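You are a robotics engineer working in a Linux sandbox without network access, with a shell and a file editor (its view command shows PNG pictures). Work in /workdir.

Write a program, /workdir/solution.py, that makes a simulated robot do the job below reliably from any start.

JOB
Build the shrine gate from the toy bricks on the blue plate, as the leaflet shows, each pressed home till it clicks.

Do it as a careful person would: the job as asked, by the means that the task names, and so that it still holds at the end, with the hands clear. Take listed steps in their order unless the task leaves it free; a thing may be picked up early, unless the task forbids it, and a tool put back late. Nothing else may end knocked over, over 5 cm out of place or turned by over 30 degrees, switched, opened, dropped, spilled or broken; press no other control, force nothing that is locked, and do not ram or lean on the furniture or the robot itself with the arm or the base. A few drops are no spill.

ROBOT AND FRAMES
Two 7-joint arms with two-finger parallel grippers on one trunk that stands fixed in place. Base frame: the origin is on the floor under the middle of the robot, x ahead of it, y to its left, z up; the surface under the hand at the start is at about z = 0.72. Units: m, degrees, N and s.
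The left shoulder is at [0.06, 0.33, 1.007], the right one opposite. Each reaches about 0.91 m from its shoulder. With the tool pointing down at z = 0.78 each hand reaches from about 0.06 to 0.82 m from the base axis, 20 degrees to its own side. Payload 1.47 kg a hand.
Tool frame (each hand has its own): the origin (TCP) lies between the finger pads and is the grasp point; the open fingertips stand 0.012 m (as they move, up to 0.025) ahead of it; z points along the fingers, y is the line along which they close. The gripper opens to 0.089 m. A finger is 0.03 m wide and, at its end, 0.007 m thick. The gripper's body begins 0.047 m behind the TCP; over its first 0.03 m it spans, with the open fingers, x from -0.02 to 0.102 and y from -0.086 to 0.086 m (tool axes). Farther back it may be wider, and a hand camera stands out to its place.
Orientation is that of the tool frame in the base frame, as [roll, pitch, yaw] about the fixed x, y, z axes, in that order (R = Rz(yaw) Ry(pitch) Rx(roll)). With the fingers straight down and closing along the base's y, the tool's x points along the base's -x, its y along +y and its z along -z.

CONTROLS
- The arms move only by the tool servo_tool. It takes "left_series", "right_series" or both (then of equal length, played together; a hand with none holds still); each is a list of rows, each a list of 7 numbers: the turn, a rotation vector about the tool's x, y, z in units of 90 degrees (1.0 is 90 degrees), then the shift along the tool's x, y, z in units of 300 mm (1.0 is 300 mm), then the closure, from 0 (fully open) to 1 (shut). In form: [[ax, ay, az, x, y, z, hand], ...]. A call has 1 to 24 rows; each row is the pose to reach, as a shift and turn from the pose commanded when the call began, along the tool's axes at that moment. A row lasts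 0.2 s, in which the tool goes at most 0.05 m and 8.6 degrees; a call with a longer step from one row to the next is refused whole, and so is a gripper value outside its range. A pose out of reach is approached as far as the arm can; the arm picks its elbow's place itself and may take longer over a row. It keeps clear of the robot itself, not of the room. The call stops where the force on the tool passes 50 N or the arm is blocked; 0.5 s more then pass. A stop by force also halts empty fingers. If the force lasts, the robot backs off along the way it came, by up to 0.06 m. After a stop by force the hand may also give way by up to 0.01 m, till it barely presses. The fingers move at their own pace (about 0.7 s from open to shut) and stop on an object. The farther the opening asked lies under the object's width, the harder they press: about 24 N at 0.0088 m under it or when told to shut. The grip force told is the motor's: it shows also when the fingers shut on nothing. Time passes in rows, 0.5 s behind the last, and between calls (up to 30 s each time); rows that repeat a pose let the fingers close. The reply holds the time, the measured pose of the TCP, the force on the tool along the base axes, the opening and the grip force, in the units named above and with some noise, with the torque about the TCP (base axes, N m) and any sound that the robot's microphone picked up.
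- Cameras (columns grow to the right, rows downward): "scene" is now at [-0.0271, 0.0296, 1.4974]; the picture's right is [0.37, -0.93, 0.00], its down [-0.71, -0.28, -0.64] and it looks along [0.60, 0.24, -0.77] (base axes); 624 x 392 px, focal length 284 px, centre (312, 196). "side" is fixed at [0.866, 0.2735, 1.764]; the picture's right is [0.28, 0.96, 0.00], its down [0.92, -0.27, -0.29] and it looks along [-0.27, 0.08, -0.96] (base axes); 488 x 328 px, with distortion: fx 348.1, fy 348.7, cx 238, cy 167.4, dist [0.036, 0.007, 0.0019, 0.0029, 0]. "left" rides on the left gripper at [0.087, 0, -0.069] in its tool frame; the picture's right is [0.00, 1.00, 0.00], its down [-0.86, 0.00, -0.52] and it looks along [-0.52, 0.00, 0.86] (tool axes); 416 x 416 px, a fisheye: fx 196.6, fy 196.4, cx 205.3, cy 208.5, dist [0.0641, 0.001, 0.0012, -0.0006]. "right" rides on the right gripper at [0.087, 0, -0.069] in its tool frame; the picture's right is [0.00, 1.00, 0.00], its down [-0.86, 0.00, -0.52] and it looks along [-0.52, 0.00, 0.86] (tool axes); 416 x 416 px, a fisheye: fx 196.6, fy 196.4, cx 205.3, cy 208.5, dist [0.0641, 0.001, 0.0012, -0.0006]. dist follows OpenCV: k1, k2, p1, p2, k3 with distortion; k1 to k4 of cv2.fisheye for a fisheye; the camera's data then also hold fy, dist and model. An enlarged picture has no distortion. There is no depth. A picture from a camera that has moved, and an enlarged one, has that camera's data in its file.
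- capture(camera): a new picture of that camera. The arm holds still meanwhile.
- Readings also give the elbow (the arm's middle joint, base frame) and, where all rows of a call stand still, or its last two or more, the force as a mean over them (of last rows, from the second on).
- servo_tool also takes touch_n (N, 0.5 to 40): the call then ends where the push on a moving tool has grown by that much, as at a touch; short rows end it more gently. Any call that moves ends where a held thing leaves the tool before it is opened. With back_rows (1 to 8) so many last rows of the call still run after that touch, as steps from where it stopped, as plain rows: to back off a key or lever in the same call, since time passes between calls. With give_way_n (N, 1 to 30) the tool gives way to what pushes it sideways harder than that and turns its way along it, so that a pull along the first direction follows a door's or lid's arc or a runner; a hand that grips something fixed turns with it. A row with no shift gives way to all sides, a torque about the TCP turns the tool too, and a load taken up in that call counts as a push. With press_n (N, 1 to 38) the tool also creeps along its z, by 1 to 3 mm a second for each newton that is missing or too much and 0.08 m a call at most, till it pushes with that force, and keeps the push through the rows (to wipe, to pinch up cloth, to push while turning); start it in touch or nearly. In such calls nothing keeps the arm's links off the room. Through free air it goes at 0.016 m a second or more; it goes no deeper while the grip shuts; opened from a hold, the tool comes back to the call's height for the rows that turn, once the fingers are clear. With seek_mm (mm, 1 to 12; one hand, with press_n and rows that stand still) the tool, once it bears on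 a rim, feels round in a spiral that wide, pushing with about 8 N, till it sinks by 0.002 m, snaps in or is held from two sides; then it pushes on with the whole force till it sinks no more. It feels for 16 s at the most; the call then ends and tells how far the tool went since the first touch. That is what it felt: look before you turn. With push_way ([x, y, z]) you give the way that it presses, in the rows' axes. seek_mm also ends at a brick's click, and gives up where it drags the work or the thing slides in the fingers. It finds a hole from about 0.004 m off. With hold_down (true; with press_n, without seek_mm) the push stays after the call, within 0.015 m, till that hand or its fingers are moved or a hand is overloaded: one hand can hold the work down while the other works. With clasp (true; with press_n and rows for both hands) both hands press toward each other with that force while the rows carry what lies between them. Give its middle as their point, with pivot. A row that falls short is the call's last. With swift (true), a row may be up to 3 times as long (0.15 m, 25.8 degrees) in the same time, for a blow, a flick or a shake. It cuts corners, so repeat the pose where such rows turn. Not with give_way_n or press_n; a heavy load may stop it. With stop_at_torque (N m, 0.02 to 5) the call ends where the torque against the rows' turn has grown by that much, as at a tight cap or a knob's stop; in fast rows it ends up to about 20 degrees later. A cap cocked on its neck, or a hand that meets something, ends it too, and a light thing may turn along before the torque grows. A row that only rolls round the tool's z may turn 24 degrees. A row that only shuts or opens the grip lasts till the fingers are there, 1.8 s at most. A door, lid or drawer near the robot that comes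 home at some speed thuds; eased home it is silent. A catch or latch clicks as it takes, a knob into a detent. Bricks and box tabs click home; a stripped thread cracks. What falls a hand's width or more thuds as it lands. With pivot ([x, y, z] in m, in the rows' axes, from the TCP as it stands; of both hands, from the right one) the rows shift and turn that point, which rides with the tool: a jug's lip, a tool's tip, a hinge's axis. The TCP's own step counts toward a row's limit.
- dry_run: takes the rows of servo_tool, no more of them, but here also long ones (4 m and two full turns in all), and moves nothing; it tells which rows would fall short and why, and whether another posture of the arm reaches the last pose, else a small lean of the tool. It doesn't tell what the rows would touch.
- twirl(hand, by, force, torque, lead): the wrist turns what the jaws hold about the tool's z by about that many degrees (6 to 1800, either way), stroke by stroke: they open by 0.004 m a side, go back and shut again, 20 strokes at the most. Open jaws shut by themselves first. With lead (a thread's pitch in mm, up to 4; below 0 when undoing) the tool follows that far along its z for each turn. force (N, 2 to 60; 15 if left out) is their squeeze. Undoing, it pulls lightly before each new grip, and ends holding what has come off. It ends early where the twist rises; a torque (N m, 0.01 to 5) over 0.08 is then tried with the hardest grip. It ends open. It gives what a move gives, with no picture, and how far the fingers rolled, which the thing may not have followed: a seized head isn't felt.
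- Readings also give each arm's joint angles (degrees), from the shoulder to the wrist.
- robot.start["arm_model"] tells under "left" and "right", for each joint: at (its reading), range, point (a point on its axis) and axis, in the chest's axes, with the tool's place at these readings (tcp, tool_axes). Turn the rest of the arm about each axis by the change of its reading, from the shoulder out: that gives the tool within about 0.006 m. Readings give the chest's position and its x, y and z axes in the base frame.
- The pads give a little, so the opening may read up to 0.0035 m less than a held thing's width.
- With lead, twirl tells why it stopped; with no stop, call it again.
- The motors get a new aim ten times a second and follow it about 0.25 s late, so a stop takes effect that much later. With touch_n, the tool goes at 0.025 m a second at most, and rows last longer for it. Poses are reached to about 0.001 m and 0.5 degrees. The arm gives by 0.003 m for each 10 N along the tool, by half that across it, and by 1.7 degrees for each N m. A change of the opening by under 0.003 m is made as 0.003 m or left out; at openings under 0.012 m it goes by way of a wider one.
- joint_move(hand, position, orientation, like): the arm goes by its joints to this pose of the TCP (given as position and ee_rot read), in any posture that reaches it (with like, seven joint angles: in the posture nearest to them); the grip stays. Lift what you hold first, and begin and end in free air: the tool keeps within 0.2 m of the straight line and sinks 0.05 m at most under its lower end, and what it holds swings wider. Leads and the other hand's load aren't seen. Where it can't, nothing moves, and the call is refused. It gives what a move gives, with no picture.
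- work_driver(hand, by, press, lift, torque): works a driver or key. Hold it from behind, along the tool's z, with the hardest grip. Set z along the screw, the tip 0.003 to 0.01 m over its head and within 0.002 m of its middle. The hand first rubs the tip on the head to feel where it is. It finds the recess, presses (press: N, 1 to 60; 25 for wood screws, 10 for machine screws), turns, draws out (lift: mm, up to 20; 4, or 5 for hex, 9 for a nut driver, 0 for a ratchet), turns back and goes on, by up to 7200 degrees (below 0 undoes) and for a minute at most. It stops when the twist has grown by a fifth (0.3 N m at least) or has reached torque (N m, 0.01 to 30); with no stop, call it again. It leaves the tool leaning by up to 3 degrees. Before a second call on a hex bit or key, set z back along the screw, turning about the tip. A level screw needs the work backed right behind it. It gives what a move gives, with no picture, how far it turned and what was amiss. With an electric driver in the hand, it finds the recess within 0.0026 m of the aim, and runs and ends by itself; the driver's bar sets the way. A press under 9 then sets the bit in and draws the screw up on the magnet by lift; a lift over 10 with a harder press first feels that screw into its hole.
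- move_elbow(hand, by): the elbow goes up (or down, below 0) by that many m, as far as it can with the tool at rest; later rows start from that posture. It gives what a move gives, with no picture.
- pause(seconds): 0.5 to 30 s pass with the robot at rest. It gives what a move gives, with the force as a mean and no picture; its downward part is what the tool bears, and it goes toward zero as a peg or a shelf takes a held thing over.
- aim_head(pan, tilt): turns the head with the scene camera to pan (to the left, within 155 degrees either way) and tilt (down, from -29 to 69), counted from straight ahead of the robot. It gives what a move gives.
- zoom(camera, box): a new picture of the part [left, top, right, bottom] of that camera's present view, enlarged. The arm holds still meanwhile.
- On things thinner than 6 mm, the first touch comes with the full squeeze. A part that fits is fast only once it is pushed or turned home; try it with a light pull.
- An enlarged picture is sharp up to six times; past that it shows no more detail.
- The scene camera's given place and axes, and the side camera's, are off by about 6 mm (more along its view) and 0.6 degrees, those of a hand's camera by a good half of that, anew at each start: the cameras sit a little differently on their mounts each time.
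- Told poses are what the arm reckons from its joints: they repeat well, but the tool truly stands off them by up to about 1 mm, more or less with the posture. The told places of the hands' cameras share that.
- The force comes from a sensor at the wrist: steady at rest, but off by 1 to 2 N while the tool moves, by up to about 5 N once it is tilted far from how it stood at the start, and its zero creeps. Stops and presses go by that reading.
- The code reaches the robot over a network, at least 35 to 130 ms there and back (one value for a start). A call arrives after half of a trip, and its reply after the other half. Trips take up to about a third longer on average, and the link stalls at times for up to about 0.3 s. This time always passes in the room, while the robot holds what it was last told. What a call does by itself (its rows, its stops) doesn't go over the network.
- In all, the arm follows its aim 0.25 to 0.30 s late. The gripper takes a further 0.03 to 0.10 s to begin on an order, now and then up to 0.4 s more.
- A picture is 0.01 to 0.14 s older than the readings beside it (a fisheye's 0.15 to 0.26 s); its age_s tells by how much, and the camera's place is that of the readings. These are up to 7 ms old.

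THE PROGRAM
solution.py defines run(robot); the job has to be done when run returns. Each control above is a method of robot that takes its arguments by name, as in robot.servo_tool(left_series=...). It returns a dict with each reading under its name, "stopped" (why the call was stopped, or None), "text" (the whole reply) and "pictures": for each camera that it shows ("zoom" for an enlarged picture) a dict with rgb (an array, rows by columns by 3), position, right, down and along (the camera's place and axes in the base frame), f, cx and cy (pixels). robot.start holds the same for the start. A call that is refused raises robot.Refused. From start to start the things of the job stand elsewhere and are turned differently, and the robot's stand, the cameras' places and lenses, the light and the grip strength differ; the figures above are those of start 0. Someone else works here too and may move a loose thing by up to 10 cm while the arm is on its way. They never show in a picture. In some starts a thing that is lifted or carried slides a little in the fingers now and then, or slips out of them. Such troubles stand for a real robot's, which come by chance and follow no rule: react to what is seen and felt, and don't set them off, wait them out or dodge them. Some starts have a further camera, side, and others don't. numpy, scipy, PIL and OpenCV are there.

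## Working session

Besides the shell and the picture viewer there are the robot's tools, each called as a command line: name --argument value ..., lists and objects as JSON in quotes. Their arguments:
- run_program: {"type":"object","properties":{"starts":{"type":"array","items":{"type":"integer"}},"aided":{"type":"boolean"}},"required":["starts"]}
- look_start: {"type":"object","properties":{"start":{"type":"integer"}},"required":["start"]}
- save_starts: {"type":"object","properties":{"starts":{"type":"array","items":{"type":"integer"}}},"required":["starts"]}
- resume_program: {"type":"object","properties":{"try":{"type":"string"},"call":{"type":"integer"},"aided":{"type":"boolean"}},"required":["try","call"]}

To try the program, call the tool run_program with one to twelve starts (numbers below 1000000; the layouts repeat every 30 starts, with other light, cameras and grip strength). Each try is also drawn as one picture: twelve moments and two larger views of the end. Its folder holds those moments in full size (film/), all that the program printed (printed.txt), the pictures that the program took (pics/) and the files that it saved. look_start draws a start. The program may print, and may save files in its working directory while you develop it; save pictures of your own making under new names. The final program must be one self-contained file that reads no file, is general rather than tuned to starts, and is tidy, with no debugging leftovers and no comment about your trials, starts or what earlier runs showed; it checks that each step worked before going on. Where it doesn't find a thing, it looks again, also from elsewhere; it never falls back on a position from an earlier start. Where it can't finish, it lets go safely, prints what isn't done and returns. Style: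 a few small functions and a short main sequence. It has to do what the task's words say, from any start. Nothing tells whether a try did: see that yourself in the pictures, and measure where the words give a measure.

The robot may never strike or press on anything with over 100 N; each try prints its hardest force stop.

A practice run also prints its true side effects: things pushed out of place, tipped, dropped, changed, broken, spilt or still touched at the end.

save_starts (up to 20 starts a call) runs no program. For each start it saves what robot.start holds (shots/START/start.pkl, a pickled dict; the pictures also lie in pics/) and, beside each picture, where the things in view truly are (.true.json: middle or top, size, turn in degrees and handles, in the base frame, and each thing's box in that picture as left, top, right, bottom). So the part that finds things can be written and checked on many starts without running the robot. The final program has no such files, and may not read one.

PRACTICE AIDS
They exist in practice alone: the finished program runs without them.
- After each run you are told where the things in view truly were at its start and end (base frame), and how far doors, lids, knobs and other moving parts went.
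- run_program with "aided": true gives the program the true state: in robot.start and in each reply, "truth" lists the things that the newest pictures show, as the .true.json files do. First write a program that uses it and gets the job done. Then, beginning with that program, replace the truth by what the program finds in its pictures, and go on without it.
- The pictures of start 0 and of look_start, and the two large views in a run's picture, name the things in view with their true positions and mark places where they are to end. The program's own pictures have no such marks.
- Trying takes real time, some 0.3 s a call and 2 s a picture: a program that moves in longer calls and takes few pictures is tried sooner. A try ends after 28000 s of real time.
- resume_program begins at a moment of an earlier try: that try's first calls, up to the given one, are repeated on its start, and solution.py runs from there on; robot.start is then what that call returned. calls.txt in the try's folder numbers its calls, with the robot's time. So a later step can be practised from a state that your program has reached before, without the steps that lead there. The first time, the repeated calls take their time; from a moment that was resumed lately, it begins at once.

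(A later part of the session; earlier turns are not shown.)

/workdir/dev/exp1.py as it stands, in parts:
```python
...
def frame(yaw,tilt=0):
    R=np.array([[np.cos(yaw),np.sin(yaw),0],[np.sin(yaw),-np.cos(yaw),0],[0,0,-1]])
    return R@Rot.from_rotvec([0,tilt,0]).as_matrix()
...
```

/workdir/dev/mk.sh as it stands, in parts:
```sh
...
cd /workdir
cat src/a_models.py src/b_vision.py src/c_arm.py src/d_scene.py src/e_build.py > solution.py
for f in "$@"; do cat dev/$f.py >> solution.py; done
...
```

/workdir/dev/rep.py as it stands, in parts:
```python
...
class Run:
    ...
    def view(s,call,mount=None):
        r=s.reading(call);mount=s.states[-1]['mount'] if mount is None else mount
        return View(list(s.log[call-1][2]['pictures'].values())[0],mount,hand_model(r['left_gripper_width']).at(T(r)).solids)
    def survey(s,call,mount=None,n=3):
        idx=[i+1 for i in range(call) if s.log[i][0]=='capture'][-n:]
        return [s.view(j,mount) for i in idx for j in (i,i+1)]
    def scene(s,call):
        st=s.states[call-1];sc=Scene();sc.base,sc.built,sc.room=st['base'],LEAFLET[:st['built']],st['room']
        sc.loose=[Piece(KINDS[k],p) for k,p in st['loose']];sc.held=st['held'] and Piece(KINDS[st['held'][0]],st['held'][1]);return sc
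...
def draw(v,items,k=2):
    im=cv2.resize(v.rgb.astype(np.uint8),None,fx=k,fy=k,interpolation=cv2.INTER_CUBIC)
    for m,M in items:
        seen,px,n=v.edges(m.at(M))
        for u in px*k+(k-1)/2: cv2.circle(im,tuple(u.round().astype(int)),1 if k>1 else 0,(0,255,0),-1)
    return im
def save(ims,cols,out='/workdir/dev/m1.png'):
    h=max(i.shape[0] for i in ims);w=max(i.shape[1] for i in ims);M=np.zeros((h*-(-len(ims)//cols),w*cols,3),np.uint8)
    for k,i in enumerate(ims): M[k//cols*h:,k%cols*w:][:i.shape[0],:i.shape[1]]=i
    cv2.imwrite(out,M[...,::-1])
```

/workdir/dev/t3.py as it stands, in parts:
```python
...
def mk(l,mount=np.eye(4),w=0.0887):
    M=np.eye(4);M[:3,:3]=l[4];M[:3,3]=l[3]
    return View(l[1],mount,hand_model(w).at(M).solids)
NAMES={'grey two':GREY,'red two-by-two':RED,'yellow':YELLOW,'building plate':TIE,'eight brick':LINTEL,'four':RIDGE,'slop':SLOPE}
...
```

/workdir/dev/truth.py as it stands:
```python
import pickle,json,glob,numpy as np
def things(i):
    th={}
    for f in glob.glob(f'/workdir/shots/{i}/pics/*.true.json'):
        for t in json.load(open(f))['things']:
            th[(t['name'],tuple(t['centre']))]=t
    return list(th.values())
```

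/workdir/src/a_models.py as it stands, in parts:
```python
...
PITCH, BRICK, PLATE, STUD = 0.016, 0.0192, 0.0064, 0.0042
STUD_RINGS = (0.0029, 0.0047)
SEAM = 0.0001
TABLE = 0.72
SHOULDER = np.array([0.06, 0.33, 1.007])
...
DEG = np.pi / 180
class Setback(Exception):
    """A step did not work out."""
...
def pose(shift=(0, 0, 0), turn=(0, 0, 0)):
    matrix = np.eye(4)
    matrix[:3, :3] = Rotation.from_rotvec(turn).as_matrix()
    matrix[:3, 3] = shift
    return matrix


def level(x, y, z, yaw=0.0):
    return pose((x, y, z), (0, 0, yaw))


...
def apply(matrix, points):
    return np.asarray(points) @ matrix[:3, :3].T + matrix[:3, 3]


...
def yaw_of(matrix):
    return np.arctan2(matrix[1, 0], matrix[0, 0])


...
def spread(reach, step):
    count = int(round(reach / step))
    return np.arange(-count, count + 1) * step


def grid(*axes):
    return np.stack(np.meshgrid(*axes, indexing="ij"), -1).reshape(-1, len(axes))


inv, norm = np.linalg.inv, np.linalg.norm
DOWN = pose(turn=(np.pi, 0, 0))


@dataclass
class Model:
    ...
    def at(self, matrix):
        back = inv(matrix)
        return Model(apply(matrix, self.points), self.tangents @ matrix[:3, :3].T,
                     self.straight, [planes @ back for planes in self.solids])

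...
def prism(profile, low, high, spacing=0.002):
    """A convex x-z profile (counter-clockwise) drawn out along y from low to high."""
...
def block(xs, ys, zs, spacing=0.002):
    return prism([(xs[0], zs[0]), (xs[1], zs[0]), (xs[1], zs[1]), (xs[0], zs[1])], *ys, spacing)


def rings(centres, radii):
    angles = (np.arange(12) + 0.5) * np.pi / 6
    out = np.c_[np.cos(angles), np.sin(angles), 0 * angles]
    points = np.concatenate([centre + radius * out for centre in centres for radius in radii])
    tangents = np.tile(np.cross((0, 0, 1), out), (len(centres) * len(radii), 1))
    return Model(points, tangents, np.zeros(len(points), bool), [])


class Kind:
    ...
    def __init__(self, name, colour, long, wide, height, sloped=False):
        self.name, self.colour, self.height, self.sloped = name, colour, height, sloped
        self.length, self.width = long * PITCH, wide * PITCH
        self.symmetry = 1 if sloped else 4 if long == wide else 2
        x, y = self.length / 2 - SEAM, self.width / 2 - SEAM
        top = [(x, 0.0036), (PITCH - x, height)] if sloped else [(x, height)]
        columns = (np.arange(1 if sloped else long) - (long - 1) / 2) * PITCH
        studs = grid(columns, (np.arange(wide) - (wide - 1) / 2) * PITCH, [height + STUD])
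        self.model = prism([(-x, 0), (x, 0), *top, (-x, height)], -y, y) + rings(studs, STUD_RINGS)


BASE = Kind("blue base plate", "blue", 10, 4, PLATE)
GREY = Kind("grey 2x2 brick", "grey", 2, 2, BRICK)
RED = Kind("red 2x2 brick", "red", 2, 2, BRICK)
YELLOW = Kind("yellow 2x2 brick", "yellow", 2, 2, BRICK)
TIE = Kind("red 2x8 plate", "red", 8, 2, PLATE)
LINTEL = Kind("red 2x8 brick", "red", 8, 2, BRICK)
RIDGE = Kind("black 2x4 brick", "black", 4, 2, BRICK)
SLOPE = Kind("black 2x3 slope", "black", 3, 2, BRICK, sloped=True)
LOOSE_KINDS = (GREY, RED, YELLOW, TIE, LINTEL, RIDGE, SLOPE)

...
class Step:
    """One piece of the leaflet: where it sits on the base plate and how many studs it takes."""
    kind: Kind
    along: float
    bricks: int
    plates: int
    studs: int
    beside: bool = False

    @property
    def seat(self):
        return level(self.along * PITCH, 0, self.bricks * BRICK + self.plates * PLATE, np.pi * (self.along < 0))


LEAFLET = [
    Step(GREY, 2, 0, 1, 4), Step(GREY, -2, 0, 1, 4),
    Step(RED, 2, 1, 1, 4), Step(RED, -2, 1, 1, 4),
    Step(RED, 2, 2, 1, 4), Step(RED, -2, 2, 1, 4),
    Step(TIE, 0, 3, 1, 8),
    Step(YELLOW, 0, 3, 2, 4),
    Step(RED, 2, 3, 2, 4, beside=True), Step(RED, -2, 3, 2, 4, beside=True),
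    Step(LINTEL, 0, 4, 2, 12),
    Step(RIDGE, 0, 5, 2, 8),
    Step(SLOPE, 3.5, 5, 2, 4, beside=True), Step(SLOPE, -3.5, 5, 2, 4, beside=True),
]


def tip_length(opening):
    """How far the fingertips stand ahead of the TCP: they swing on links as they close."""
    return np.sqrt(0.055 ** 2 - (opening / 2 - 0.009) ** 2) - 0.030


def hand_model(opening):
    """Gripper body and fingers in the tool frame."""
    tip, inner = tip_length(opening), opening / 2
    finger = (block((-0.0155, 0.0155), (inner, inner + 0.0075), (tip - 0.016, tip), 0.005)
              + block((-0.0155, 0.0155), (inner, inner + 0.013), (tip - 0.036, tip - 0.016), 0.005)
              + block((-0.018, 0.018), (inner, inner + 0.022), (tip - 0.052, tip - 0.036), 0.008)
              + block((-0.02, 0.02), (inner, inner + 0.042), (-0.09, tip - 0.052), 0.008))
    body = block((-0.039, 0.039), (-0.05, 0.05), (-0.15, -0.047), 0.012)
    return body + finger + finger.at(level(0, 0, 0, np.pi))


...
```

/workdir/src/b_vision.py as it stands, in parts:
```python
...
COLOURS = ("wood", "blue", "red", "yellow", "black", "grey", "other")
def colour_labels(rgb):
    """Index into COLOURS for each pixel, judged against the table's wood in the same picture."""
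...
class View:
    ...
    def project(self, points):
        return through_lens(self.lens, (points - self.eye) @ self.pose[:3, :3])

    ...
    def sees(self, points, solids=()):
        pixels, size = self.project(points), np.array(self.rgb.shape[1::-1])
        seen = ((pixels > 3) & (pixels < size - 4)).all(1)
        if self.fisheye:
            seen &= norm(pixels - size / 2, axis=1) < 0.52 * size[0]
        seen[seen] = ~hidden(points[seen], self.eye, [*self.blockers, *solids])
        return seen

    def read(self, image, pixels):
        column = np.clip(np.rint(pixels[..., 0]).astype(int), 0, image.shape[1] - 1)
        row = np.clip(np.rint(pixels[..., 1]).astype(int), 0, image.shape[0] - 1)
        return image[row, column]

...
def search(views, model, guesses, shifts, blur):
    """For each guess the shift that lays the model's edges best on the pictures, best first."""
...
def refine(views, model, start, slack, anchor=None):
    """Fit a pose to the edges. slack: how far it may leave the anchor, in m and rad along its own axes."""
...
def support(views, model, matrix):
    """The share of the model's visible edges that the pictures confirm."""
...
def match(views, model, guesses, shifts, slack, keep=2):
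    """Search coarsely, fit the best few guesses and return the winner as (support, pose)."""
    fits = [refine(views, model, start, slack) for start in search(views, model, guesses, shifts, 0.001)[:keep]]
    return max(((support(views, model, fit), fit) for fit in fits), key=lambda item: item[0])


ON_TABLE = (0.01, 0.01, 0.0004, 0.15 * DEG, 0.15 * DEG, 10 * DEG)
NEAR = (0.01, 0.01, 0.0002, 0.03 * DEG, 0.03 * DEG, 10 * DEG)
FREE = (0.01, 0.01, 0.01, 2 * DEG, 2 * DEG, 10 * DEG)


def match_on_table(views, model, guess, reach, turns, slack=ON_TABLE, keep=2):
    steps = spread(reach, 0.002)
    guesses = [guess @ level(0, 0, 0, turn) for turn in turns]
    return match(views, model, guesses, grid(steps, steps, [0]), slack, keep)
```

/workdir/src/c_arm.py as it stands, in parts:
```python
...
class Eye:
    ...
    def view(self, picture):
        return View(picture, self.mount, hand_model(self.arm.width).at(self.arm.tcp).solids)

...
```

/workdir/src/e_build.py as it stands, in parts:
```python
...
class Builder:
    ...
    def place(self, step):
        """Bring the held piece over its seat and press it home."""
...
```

View /workdir/dev/m1.png

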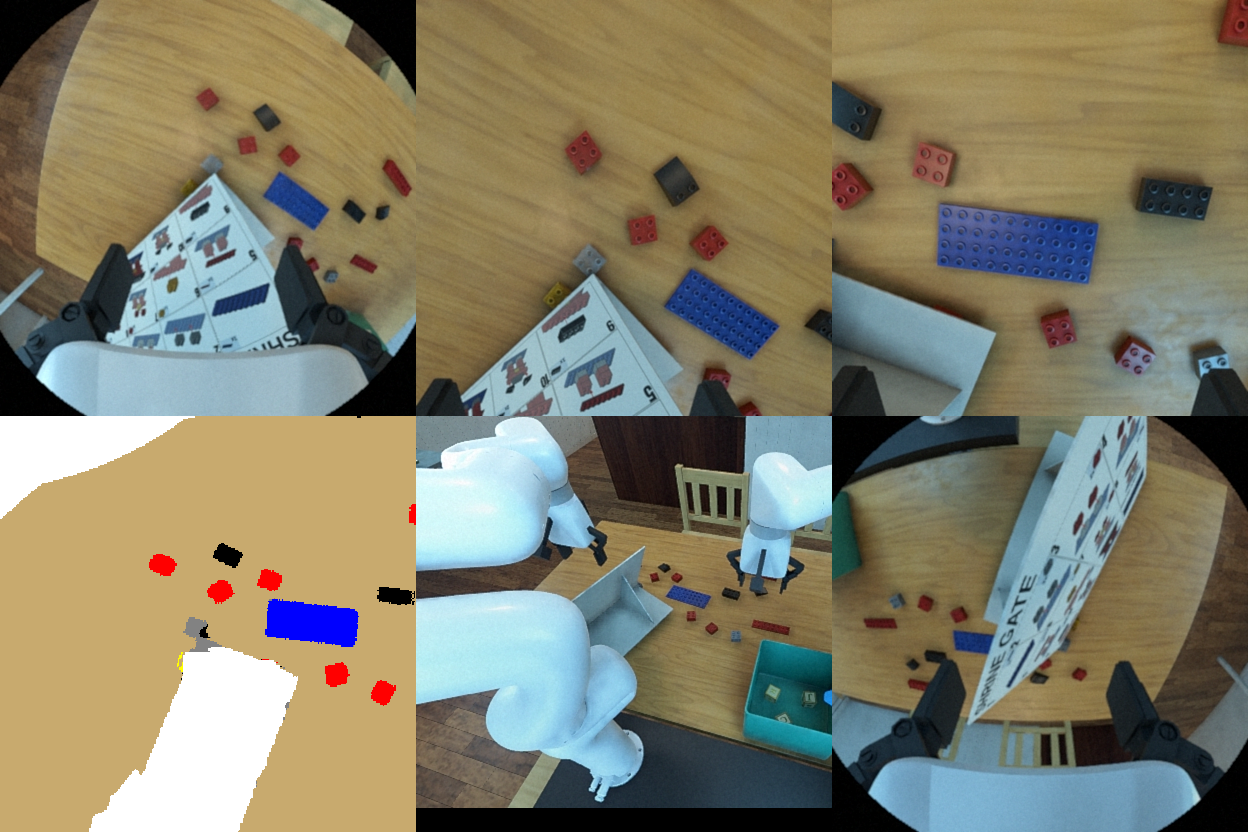

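```bash
cd /workdir && cp -r src dev/src_v2 && python3 - <<'E'
p='src/a_models.py';s=open(p).read()
s=s.replace('''DOWN = pose(turn=(np.pi, 0, 0))
''','''DOWN = pose(turn=(np.pi, 0, 0))
CUBE_TURNS = [pose(turn=turn) for turn in Rotation.create_group("O").as_rotvec()]
''')
s=s.replace('STUD_RINGS = (0.0029, 0.0047)','STUD_RINGS, TUBE_RINGS = (0.0029, 0.0047), (0.0048, 0.0065)')
s=s.replace('''    points = np.concatenate([centre + radius * out for centre in centres for radius in radii])''','''    points = np.concatenate([centre + radius * out for centre in centres for radius in radii])''')
a=s.index("        self.length, self.width = long");b=s.index("BASE = Kind")
s=s[:a]+'''        self.length, self.width = long * PITCH, wide * PITCH
        self.size = np.array([self.length, self.width, height + STUD])
        self.symmetry = 1 if sloped else 4 if long == wide else 2
        x, y = self.length / 2 - SEAM, self.width / 2 - SEAM
        top = [(x, 0.0036), (PITCH - x, height)] if sloped else [(x, height)]
        columns, rows = ((np.arange(count) - (count - 1) / 2) * PITCH for count in (long, wide))
        studs = rings(grid(columns[:1] if sloped else columns, rows, [height + STUD]), STUD_RINGS)
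        tubes = rings(grid(columns[1:] - PITCH / 2, rows[1:] - PITCH / 2, [0]), TUBE_RINGS)
        self.model = prism([(-x, 0), (x, 0), *top, (-x, height)], -y, y) + studs + tubes


'''+s[b:]
a=s.index("def hand_model");
s=s[:a]+'''GRIPPER_BODY = block((-0.039, 0.039), (-0.05, 0.05), (-0.15, -0.047), 0.012)
HAND_BULK = (GRIPPER_BODY + block((0.04, 0.102), (-0.025, 0.025), (-0.12, -0.047), 0.012)
             + block((-0.05, 0.05), (-0.05, 0.05), (-0.26, -0.15), 0.025))


def fingers(opening):
    """Both fingers with their links, in the tool frame."""
    tip, inner = tip_length(opening), opening / 2
    finger = (block((-0.0155, 0.0155), (inner, inner + 0.0075), (tip - 0.016, tip), 0.005)
              + block((-0.0155, 0.0155), (inner, inner + 0.013), (tip - 0.036, tip - 0.016), 0.005)
              + block((-0.018, 0.018), (inner, inner + 0.022), (tip - 0.052, tip - 0.036), 0.008)
              + block((-0.02, 0.02), (inner, inner + 0.042), (-0.09, tip - 0.052), 0.008))
    return finger + finger.at(level(0, 0, 0, np.pi))
'''
s=s.replace('''    """One piece of the leaflet: where it sits on the base plate and how many studs it takes."""''','''    """One piece of the leaflet: how many studs along the base plate it sits, and on how many bricks and plates."""''').replace("    plates: int\n    studs: int\n","    plates: int\n")
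a=s.index("LEAFLET = [");b=s.index("def tip_length")
s=s[:a]+'''LEAFLET = [
    Step(GREY, 2, 0, 1), Step(GREY, -2, 0, 1),
    Step(RED, 2, 1, 1), Step(RED, -2, 1, 1),
    Step(RED, 2, 2, 1), Step(RED, -2, 2, 1),
    Step(TIE, 0, 3, 1),
    Step(YELLOW, 0, 3, 2),
    Step(RED, 2, 3, 2, beside=True), Step(RED, -2, 3, 2, beside=True),
    Step(LINTEL, 0, 4, 2),
    Step(RIDGE, 0, 5, 2),
    Step(SLOPE, 3.5, 5, 2, beside=True), Step(SLOPE, -3.5, 5, 2, beside=True),
]


'''+s[b:]
s=s.replace("LOOSE_KINDS = (GREY, RED, YELLOW, TIE, LINTEL, RIDGE, SLOPE)","LOOSE_KINDS = (GREY, RED, YELLOW, TIE, LINTEL, RIDGE, SLOPE)")
open(p,'w').write(s)

p='src/c_arm.py';s=open(p).read()
s=s.replace("hand_model(self.arm.width).at","(GRIPPER_BODY + fingers(self.arm.width)).at")
open(p,'w').write(s)
for p in ('dev/rep.py','dev/t3.py'):
    s=open(p).read().replace("hand_model(w)","(GRIPPER_BODY+fingers(w))").replace("hand_model(r['left_gripper_width'])","(GRIPPER_BODY+fingers(r['left_gripper_width']))");open(p,'w').write(s)
E
cat > src/d_scene.py <<'E'

# ---------------------------------------------------------------- what lies where

CELL, VOXEL = 0.0025, 0.003
MAP_X, MAP_Y = np.arange(0.25, 1.0, CELL), np.arange(-0.25, 0.92, CELL)
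CELLS = grid(MAP_X, MAP_Y, [TABLE + 0.008])
SURE, LIKELY = 0.5, 0.35


@dataclass(eq=False)
class Piece:
    kind: Kind
    pose: np.ndarray

    @property
    def model(self):
        return self.kind.model.at(self.pose)

    @property
    def standing(self):
        """Whether it stands studs up on the bare table."""
        return self.pose[2, 2] > np.cos(3 * DEG) and abs(self.pose[2, 3] - TABLE) < 0.0025


def colour_map(views):
    """The colour of each cell of the table, as the wide views agree on it. Large things count as "other"."""
    votes = np.zeros((len(COLOURS), len(CELLS)))
    for view in views:
        if view.fisheye:
            seen = np.flatnonzero(view.sees(CELLS))
            votes[view.read(colour_labels(view.rgb), view.project(CELLS[seen])), seen] += 1
    votes = votes.reshape(-1, len(MAP_X), len(MAP_Y))
    votes[-1] += ~votes.any(0)
    thing = (votes[0] <= 0.25 * votes.sum(0)) | (votes[1:4].max(0) >= 0.5 * votes.sum(0))
    glare_proof = np.array([0, 4, 4, 4, 2, 1, 0.7])[:, None, None]
    colours = np.array(COLOURS)[(ndimage.uniform_filter(votes * thing, (1, 5, 5)) * glare_proof).argmax(0) * thing]
    colours[ndimage.binary_opening(ndimage.binary_fill_holes(thing), np.ones((41, 41)))] = "other"
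    return colours


def base_guess(colours):
    """The level pose in which the outline of the base plate covers most blue and least table."""
    blue = np.select([colours == "blue", colours == "wood", colours == "other"], [1, -0.5, 0], 0.2)
    offsets, found = spread(0.09, CELL), []
    for yaw in np.arange(0, np.pi, 3 * DEG):
        inside = (abs(apply(level(0, 0, 0, -yaw), grid(offsets, offsets, [0]))) < BASE.size / 2).all(1)
        cover = cv2.filter2D(blue, -1, inside.reshape(len(offsets), -1) / inside.sum())
        found.append((cover.max(), level(*CELLS[cover.argmax(), :2], TABLE, yaw)))
    return best_of(found)[1]


def patches(colours, colour):
    """The patches of a colour that have table around them, as (level pose, length, width)."""
    labels, count = ndimage.label(ndimage.binary_opening(colours == colour, np.ones((3, 3))))
    for index in range(1, count + 1):
        patch = labels == index
        if 0.0005 < patch.sum() * CELL ** 2 < 0.02:
            around = cv2.dilate(patch.astype(np.uint8), np.ones((11, 11))) > patch
            middle, sides, angle = cv2.minAreaRect(CELLS[patch.ravel(), :2].astype(np.float32))
            if (colours[around] == "wood").mean() > 0.3 and norm(middle - SHOULDER[:2]) < 0.92:
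                yaw = angle * DEG + np.pi / 2 * (sides[1] > sides[0])
                yield level(*middle, TABLE, yaw), max(sides) + CELL, min(sides) + CELL


def identify(views, colour, place, length, width):
    """The standing piece that explains a coloured patch best, as (support, piece)."""
    fits = [(0, None)]
    for kind in LOOSE_KINDS:
        if kind.colour == colour and -0.015 < length - kind.length < 0.026 and -0.012 < width - kind.width < 0.02:
            ends = (0, 180) if kind.sloped else (0,)
            turns = np.arange(0, 90, 10) if kind.symmetry == 4 else grid(ends, spread(8, 4)).sum(1)
            score, fit = match_on_table(views, kind.model, place, 0.01, turns * DEG, keep=1 + 2 * kind.sloped)
            fits.append((score, Piece(kind, fit)))
    return best_of(fits)


def footprint(model, margin):
    """The cells of the map under a placed model."""
    corners = np.rint((model.points[:, 1::-1] - (MAP_Y[0], MAP_X[0])) / CELL).astype(np.int32)
    mask = cv2.fillConvexPoly(np.zeros((len(MAP_X), len(MAP_Y)), np.uint8), cv2.convexHull(corners), 1)
    return cv2.dilate(mask, np.ones((2 * round(margin / CELL) + 1,) * 2)) > 0


def evidence(views, colour, known, points):
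    """For each point: the views that show this colour there, unexplained by known pieces, less those that show table."""
    total = np.zeros(len(points))
    for view in views:
        labels = colour_labels(view.rgb)
        votes = (labels == COLOURS.index(colour)) - 1.0 * (labels == 0)
        for piece in known:
            if piece.kind.colour == colour:
                outline = cv2.convexHull(np.rint(view.project(piece.model.points)).astype(np.int32))
                cv2.polylines(cv2.fillConvexPoly(votes, outline, 0), [outline], True, 0, 3)
        votes[[0, -1]] = votes[:, [0, -1]] = 0
        votes = view.read(votes, view.project(points))
        votes[votes > 0] = view.sees(points[votes > 0])
        total += votes
    for piece in known:
        total[(abs(apply(inv(piece.pose), points) - (0, 0, piece.kind.size[2] / 2)) < piece.kind.size / 2 - 0.001).all(1)] = -3
    return np.where(points[:, 2] < TABLE - 0.001, -3, total)


def attitudes(kind):
    """Turns in which a fallen piece may lie: on any face, at any yaw, level or leaning."""
    heading = {1: np.positive, 2: np.abs, 4: np.zeros_like}[kind.symmetry]
    faces = {(*np.rint(turn[:3, 2]), *np.rint(heading(turn[:3, 0]))): turn for turn in CUBE_TURNS}.values()
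    step = 10 * DEG if kind.length < 0.07 else 6 * DEG
    leans = [pose(turn=lean) for lean in grid(spread(0.6, step * 1.2), spread(0.6, step * 1.2), [0]) if norm(lean) < 0.66]
    return [level(0, 0, 0, yaw) @ lean @ face for face in faces for lean in leans for yaw in np.arange(0, 1.55, step)]


def fit_fallen(views, kind, known, place):
    """The pose of a piece that lies anyhow near that place, as (support, piece)."""
    axis, middle = spread(norm(kind.size) / 2 + 0.024, VOXEL), pose((0, 0, -kind.size[2] / 2))
    volume = evidence(views, kind.colour, known, place + grid(axis, axis, axis))
    strides = np.array([len(axis) ** 2, len(axis), 1]) / VOXEL
    shifts = grid(*[spread(0.018, VOXEL)] * 3)
    starts, body = np.rint(shifts @ strides).astype(int) + len(volume) // 2, kind.model.points[kind.model.straight][::4]
    guesses = []
    for turn in attitudes(kind):
        cells = np.rint(np.rint(apply(turn @ middle, body) * 0.92 / VOXEL) * VOXEL @ strides).astype(int)
        cover = volume[starts[:, None] + cells].mean(1) - 10 * shifts[:, 2]
        guesses.append((cover.max(), pose(place + shifts[cover.argmax()]) @ turn @ middle))
    guesses = [guess for _, guess in sorted(guesses, key=lambda item: -item[0])[:700]]
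    starts = search(views, kind.model, guesses, grid(*[spread(0.004, 0.002)] * 3), 0.0012)[:16]
    fits = [refine(views, kind.model, refine(views, kind.model, start, ANYHOW), ANYHOW) for start in starts]
    return best_of((support(views, kind.model, fit), Piece(kind, fit)) for fit in fits)


class Scene:
    """The base plate with what is built on it, the loose pieces and the room around other things."""

    def __init__(self):
        self.base, self.built, self.loose, self.room = None, [], [], None

    @property
    def gate(self):
        return sum((step.kind.model.at(step.seat) for step in self.built), BASE.model)

    @property
    def pieces(self):
        return [Piece(BASE, self.base), *(Piece(step.kind, self.base @ step.seat) for step in self.built), *self.loose]

    def lacking(self, kind):
        """How many pieces of that kind are neither built in nor found."""
        return sum(step.kind is kind for step in LEAFLET) - sum(piece.kind is kind for piece in self.pieces)

    def find_base(self, views, least=0.4):
        guess = base_guess(colour_map(views))
        score, base = match_on_table(views, self.gate, guess, 0.02, spread(8 * DEG, 2 * DEG), keep=1)
        if score < least:
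            raise Setback("the blue plate is not in sight")
        same_way = self.base is None or base[:3, 0] @ self.base[:3, 0] > 0
        self.base = level(*base[:2, 3], TABLE, yaw_of(base) + np.pi * (not same_way))

    def follow_base(self, view, reach):
        """Fit the gate anew to a close picture. After a wide search, no other row of studs may fit better."""
        score, base = match_on_table([view], self.gate, self.base, reach, [0], NEAR, 1)
        shifts = np.array([(-2, 0), (2, 0), (0, -1), (0, 1)] if reach > 0.005 else []) * PITCH
        if score < max([SURE] + [support([view], self.gate, base @ level(*shift, 0)) - 0.02 for shift in shifts]):
            raise Setback("the base plate is not where it was seen")
        self.base = level(*base[:2, 3], TABLE, yaw_of(base))

    def find_pieces(self, views):
        """Find the pieces that stand free on the table, and map the room around the leaflet and other large things."""
        gate, self.loose = self.gate.at(self.base), []
        for view in views:
            view.blockers = view.blockers + gate.solids
        colours = colour_map(views)
        colours[footprint(gate, 0.003)] = "wood"
        fits = [identify(views, colour, *patch) for colour in COLOURS[2:6] for patch in patches(colours, colour)]
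        for score, piece in sorted(fits, key=lambda item: -item[0]):
            if score > SURE and self.lacking(piece.kind):
                self.loose.append(Piece(piece.kind, level(*piece.pose[:2, 3], TABLE, yaw_of(piece.pose))))
        large = ndimage.binary_opening(colours == "other", np.ones((21, 21)))
        self.room = (ndimage.distance_transform_edt(~large) - ndimage.distance_transform_edt(large)) * CELL

    def trace_of(self, views, kind):
        """Where the wide views show something of that kind's colour that is not accounted for, or None."""
        axes = np.arange(0.3, 0.98, 0.006), np.arange(-0.2, 0.88, 0.006), np.arange(TABLE + 0.002, 0.9, 0.006)
        points = grid(*axes)
        votes = evidence([view for view in views if view.fisheye], kind.colour, self.pieces, points)
        votes = np.maximum(votes, 0) ** 2 * (self.room_at(points) > 0)
        votes = ndimage.uniform_filter(votes.reshape([len(axis) for axis in axes]), (5, 5, 3))
        blobs = ndimage.label(votes > 0.5 * votes.max())[0].ravel()
        return points[blobs == blobs[votes.argmax()]].mean(0) if votes.max() > 0.8 else None

    def add_fallen(self, views, kind, place):
        known = self.pieces
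        for view in views:
            view.blockers = view.blockers + [solid for piece in known for solid in piece.model.solids
                                             if norm(piece.pose[:2, 3] - place[:2]) < 0.15]
        score, piece = fit_fallen(views, kind, known, place)
        if score > LIKELY:
            self.loose.append(piece)

    def room_at(self, points):
        """Distance from the points, seen from above, to the leaflet, the toy box and what is unseen; below 0 inside."""
        index = (np.atleast_2d(points)[:, :2] - (MAP_X[0], MAP_Y[0])) / CELL
        return ndimage.map_coordinates(self.room, index.T, order=1, mode="nearest")

    def obstacles(self, but=None):
        return np.concatenate([piece.model.points[::2] for piece in self.pieces if piece is not but])
E
python3 - <<'E'
p='/workdir/src/b_vision.py';s=open(p).read()
s=s.replace("NEAR = (0.01, 0.01, 0.0002, 0.03 * DEG, 0.03 * DEG, 10 * DEG)","NEAR = (0.01, 0.01, 0.00001, 0.003 * DEG, 0.003 * DEG, 10 * DEG)")
s=s.replace("FREE = (0.01, 0.01, 0.01, 2 * DEG, 2 * DEG, 10 * DEG)","FREE = (0.01, 0.01, 0.01, 2 * DEG, 2 * DEG, 10 * DEG)\nANYHOW = (0.005, 0.005, 0.005, 8 * DEG, 8 * DEG, 8 * DEG)")
s=s.replace("return max(((support(views, model, fit), fit) for fit in fits), key=lambda item: item[0])","return best_of((support(views, model, fit), fit) for fit in fits)")
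open(p,'w').write(s)
p='/workdir/src/a_models.py';s=open(p).read()
s=s.replace("inv, norm = np","def best_of(scored):\n    return max(scored, key=lambda item: item[0])\n\n\ninv, norm = np")
open(p,'w').write(s)
E
cat > dev/t9.py <<'E'
from rep import *
ims=[]
for n,c,kind,rem in (('016_start0',72,GREY,0),('017_start4',331,LINTEL,0),('017_start12',14,SLOPE,1),('017_start23',14,TIE,1)):
    r=Run(n);vs=r.survey(c);sc=r.scene(c) if c>14 else Scene();t=time.time();sc.find_base(vs);sc.find_pieces(vs)
    if rem: sc.loose.remove([p for p in sc.loose if p.kind is kind][0])
    t1=time.time();pl=sc.trace_of(vs,kind);t2=time.time()
    zs=[v for v in vs if not v.fisheye]
    q,p=fit_fallen(zs,kind,sc.pieces,pl)
    print(n,[(k.name,sc.lacking(k)) for k in LOOSE_KINDS if sc.lacking(k)],pl*1e3,'sup',round(q,2),apply(p.pose,(0,0,kind.size[2]/2))*1e3,'tilt',np.arccos(p.pose[2,2])/DEG,'t',round(t1-t,1),round(t2-t1,1),round(time.time()-t2,1),len(attitudes(kind)))
    v=max(zs,key=lambda v:-norm(v.project(pl)-208));u=(v.project(pl)*2).astype(int);im=np.pad(draw(v,[(kind.model,p.pose)]),((200,200),(200,200),(0,0)));ims.append(im[u[1]:u[1]+400,u[0]:u[0]+400])
save(ims,4)
E
python3 dev/t9.py
```

```text
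016_start0 [('grey 2x2 brick', 1)] [668.46 388.96 746.59] sup 0.87 [667.67 387.76 742.3 ] tilt 0.8748461315304233 t 15.3 1.5 14.3 1566
017_start4 [('red 2x8 brick', 1)] [667.32 233.62 747.64] sup 0.72 [665.83 229.13 735.29] tilt 176.5860237027748 t 14.1 1.4 41.9 16020
017_start12 [('black 2x3 slope', 1)] [812.46 489.68 727.14] sup 0.86 [813.07 498.63 731.32] tilt 0.5861526384834108 t 18.4 1.8 12.8 6264
017_start23 [('red 2x8 plate', 1)] [458.52 229.48 734.88] sup 0.66 [474.44 207.19 736.68] tilt 112.38725372674459 t 17.7 1.5 35.3 16020
```

View /workdir/dev/m1.png

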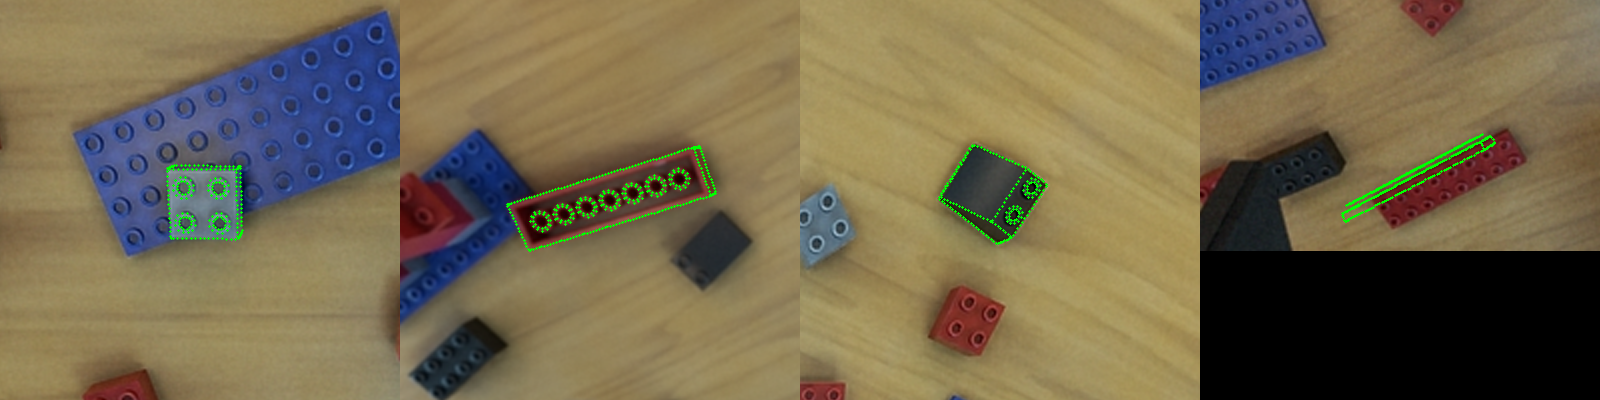

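```bash
cd /workdir; ls; ls src dev; wc -l src/*; cat src/a_models.py
```

```text
dev
pics
runs
shots
solution.py
src
start0
dev:
col.py
debug.py
exp.py
exp1.py
geo.py
lay.py
leaf.py
lib0.py
m1.png
mk.sh
mont.py
mount0.pkl
mount31.pkl
mount37.pkl
mount42.pkl
mount53.pkl
mount54.pkl
press.py
rep.py
src_v2
summ.py
t1.py
t2.py
t3.py
t4.py
t5.py
t6.py
t7.py
t8.py
t9.py
truth.py
v0.py

src:
a_models.py
b_vision.py
c_arm.py
d_scene.py
e_build.py
  196 src/a_models.py
  180 src/b_vision.py
  144 src/c_arm.py
  203 src/d_scene.py
  303 src/e_build.py
 1026 total
"""Build the shrine gate from toy bricks with the left arm and its hand camera."""
import itertools
from dataclasses import dataclass

import cv2
import numpy as np
from scipy import ndimage
from scipy.optimize import least_squares
from scipy.spatial.transform import Rotation

PITCH, BRICK, PLATE, STUD = 0.016, 0.0192, 0.0064, 0.0042
STUD_RINGS, TUBE_RINGS = (0.0029, 0.0047), (0.0048, 0.0065)
SEAM = 0.0001
TABLE = 0.72
SHOULDER = np.array([0.06, 0.33, 1.007])
FULL_OPENING = 0.0887
DEG = np.pi / 180


class Setback(Exception):
    """A step did not work out."""


# ---------------------------------------------------------------- geometry

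def pose(shift=(0, 0, 0), turn=(0, 0, 0)):
    matrix = np.eye(4)
    matrix[:3, :3] = Rotation.from_rotvec(turn).as_matrix()
    matrix[:3, 3] = shift
    return matrix


def level(x, y, z, yaw=0.0):
    return pose((x, y, z), (0, 0, yaw))


def raised(matrix, height):
    return pose((0, 0, height)) @ matrix


def apply(matrix, points):
    return np.asarray(points) @ matrix[:3, :3].T + matrix[:3, 3]


def turn_of(matrix):
    return Rotation.from_matrix(matrix[:3, :3]).as_rotvec()


def vector_of(matrix):
    return np.r_[matrix[:3, 3], turn_of(matrix)]


def yaw_of(matrix):
    return np.arctan2(matrix[1, 0], matrix[0, 0])


def wrap(angle):
    return (angle + np.pi) % (2 * np.pi) - np.pi


def spread(reach, step):
    count = int(round(reach / step))
    return np.arange(-count, count + 1) * step


def grid(*axes):
    return np.stack(np.meshgrid(*axes, indexing="ij"), -1).reshape(-1, len(axes))


def best_of(scored):
    return max(scored, key=lambda item: item[0])


inv, norm = np.linalg.inv, np.linalg.norm
DOWN = pose(turn=(np.pi, 0, 0))
CUBE_TURNS = [pose(turn=turn) for turn in Rotation.create_group("O").as_rotvec()]


@dataclass
class Model:
    """Edge samples (straight ones and stud rings) and the convex solids that can hide them."""
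    points: np.ndarray
    tangents: np.ndarray
    straight: np.ndarray
    solids: list

    def at(self, matrix):
        back = inv(matrix)
        return Model(apply(matrix, self.points), self.tangents @ matrix[:3, :3].T,
                     self.straight, [planes @ back for planes in self.solids])

    def __add__(self, other):
        return Model(np.r_[self.points, other.points], np.r_[self.tangents, other.tangents],
                     np.r_[self.straight, other.straight], self.solids + other.solids)


def prism(profile, low, high, spacing=0.002):
    """A convex x-z profile (counter-clockwise) drawn out along y from low to high."""
    lines, planes = [], [(0, -1, 0, low), (0, 1, 0, -high)]
    for (x0, z0), (x1, z1) in zip(profile, profile[1:] + profile[:1]):
        lines += [((x0, y, z0), (x1, y, z1)) for y in (low, high)]
        lines.append(((x0, low, z0), (x0, high, z0)))
        normal = np.array([z1 - z0, 0, x0 - x1]) / np.hypot(z1 - z0, x0 - x1)
        planes.append((*normal, -normal @ (x0, 0, z0)))
    points, tangents = [], []
    for start, end in np.array(lines):
        count = max(1, int(norm(end - start) / spacing))
        points += [start + (end - start) * (k + 0.5) / count for k in range(count)]
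        tangents += [(end - start) / norm(end - start)] * count
    return Model(np.array(points), np.array(tangents), np.ones(len(points), bool), [np.array(planes)])


def block(xs, ys, zs, spacing=0.002):
    return prism([(xs[0], zs[0]), (xs[1], zs[0]), (xs[1], zs[1]), (xs[0], zs[1])], *ys, spacing)


def rings(centres, radii):
    angles = (np.arange(12) + 0.5) * np.pi / 6
    out = np.c_[np.cos(angles), np.sin(angles), 0 * angles]
    points = np.concatenate([centre + radius * out for centre in centres for radius in radii])
    tangents = np.tile(np.cross((0, 0, 1), out), (len(centres) * len(radii), 1))
    return Model(points, tangents, np.zeros(len(points), bool), [])


class Kind:
    """A sort of piece. Its origin is the middle of its underside; a slope falls toward +x."""

    def __init__(self, name, colour, long, wide, height, sloped=False):
        self.name, self.colour, self.height, self.sloped = name, colour, height, sloped
        self.length, self.width = long * PITCH, wide * PITCH
        self.size = np.array([self.length, self.width, height + STUD])
        self.symmetry = 1 if sloped else 4 if long == wide else 2
        x, y = self.length / 2 - SEAM, self.width / 2 - SEAM
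        top = [(x, 0.0036), (PITCH - x, height)] if sloped else [(x, height)]
        columns, rows = ((np.arange(count) - (count - 1) / 2) * PITCH for count in (long, wide))
        studs = rings(grid(columns[:1] if sloped else columns, rows, [height + STUD]), STUD_RINGS)
        tubes = rings(grid(columns[1:] - PITCH / 2, rows[1:] - PITCH / 2, [0]), TUBE_RINGS)
        self.model = prism([(-x, 0), (x, 0), *top, (-x, height)], -y, y) + studs + tubes


BASE = Kind("blue base plate", "blue", 10, 4, PLATE)
GREY = Kind("grey 2x2 brick", "grey", 2, 2, BRICK)
RED = Kind("red 2x2 brick", "red", 2, 2, BRICK)
YELLOW = Kind("yellow 2x2 brick", "yellow", 2, 2, BRICK)
TIE = Kind("red 2x8 plate", "red", 8, 2, PLATE)
LINTEL = Kind("red 2x8 brick", "red", 8, 2, BRICK)
RIDGE = Kind("black 2x4 brick", "black", 4, 2, BRICK)
SLOPE = Kind("black 2x3 slope", "black", 3, 2, BRICK, sloped=True)
LOOSE_KINDS = (GREY, RED, YELLOW, TIE, LINTEL, RIDGE, SLOPE)


@dataclass(eq=False)
class Step:
    """One piece of the leaflet: how many studs along the base plate it sits, and on how many bricks and plates."""
    kind: Kind
    along: float
    bricks: int
    plates: int
    beside: bool = False

    @property
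    def seat(self):
        return level(self.along * PITCH, 0, self.bricks * BRICK + self.plates * PLATE, np.pi * (self.along < 0))


LEAFLET = [
    Step(GREY, 2, 0, 1), Step(GREY, -2, 0, 1),
    Step(RED, 2, 1, 1), Step(RED, -2, 1, 1),
    Step(RED, 2, 2, 1), Step(RED, -2, 2, 1),
    Step(TIE, 0, 3, 1),
    Step(YELLOW, 0, 3, 2),
    Step(RED, 2, 3, 2, beside=True), Step(RED, -2, 3, 2, beside=True),
    Step(LINTEL, 0, 4, 2),
    Step(RIDGE, 0, 5, 2),
    Step(SLOPE, 3.5, 5, 2, beside=True), Step(SLOPE, -3.5, 5, 2, beside=True),
]


def tip_length(opening):
    """How far the fingertips stand ahead of the TCP: they swing on links as they close."""
    return np.sqrt(0.055 ** 2 - (opening / 2 - 0.009) ** 2) - 0.030


GRIPPER_BODY = block((-0.039, 0.039), (-0.05, 0.05), (-0.15, -0.047), 0.012)
HAND_BULK = (GRIPPER_BODY + block((0.04, 0.102), (-0.025, 0.025), (-0.12, -0.047), 0.012)
             + block((-0.05, 0.05), (-0.05, 0.05), (-0.26, -0.15), 0.025))


def fingers(opening):
    """Both fingers with their links, in the tool frame."""
    tip, inner = tip_length(opening), opening / 2
    finger = (block((-0.0155, 0.0155), (inner, inner + 0.0075), (tip - 0.016, tip), 0.005)
              + block((-0.0155, 0.0155), (inner, inner + 0.013), (tip - 0.036, tip - 0.016), 0.005)
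              + block((-0.018, 0.018), (inner, inner + 0.022), (tip - 0.052, tip - 0.036), 0.008)
              + block((-0.02, 0.02), (inner, inner + 0.042), (-0.09, tip - 0.052), 0.008))
    return finger + finger.at(level(0, 0, 0, np.pi))
```

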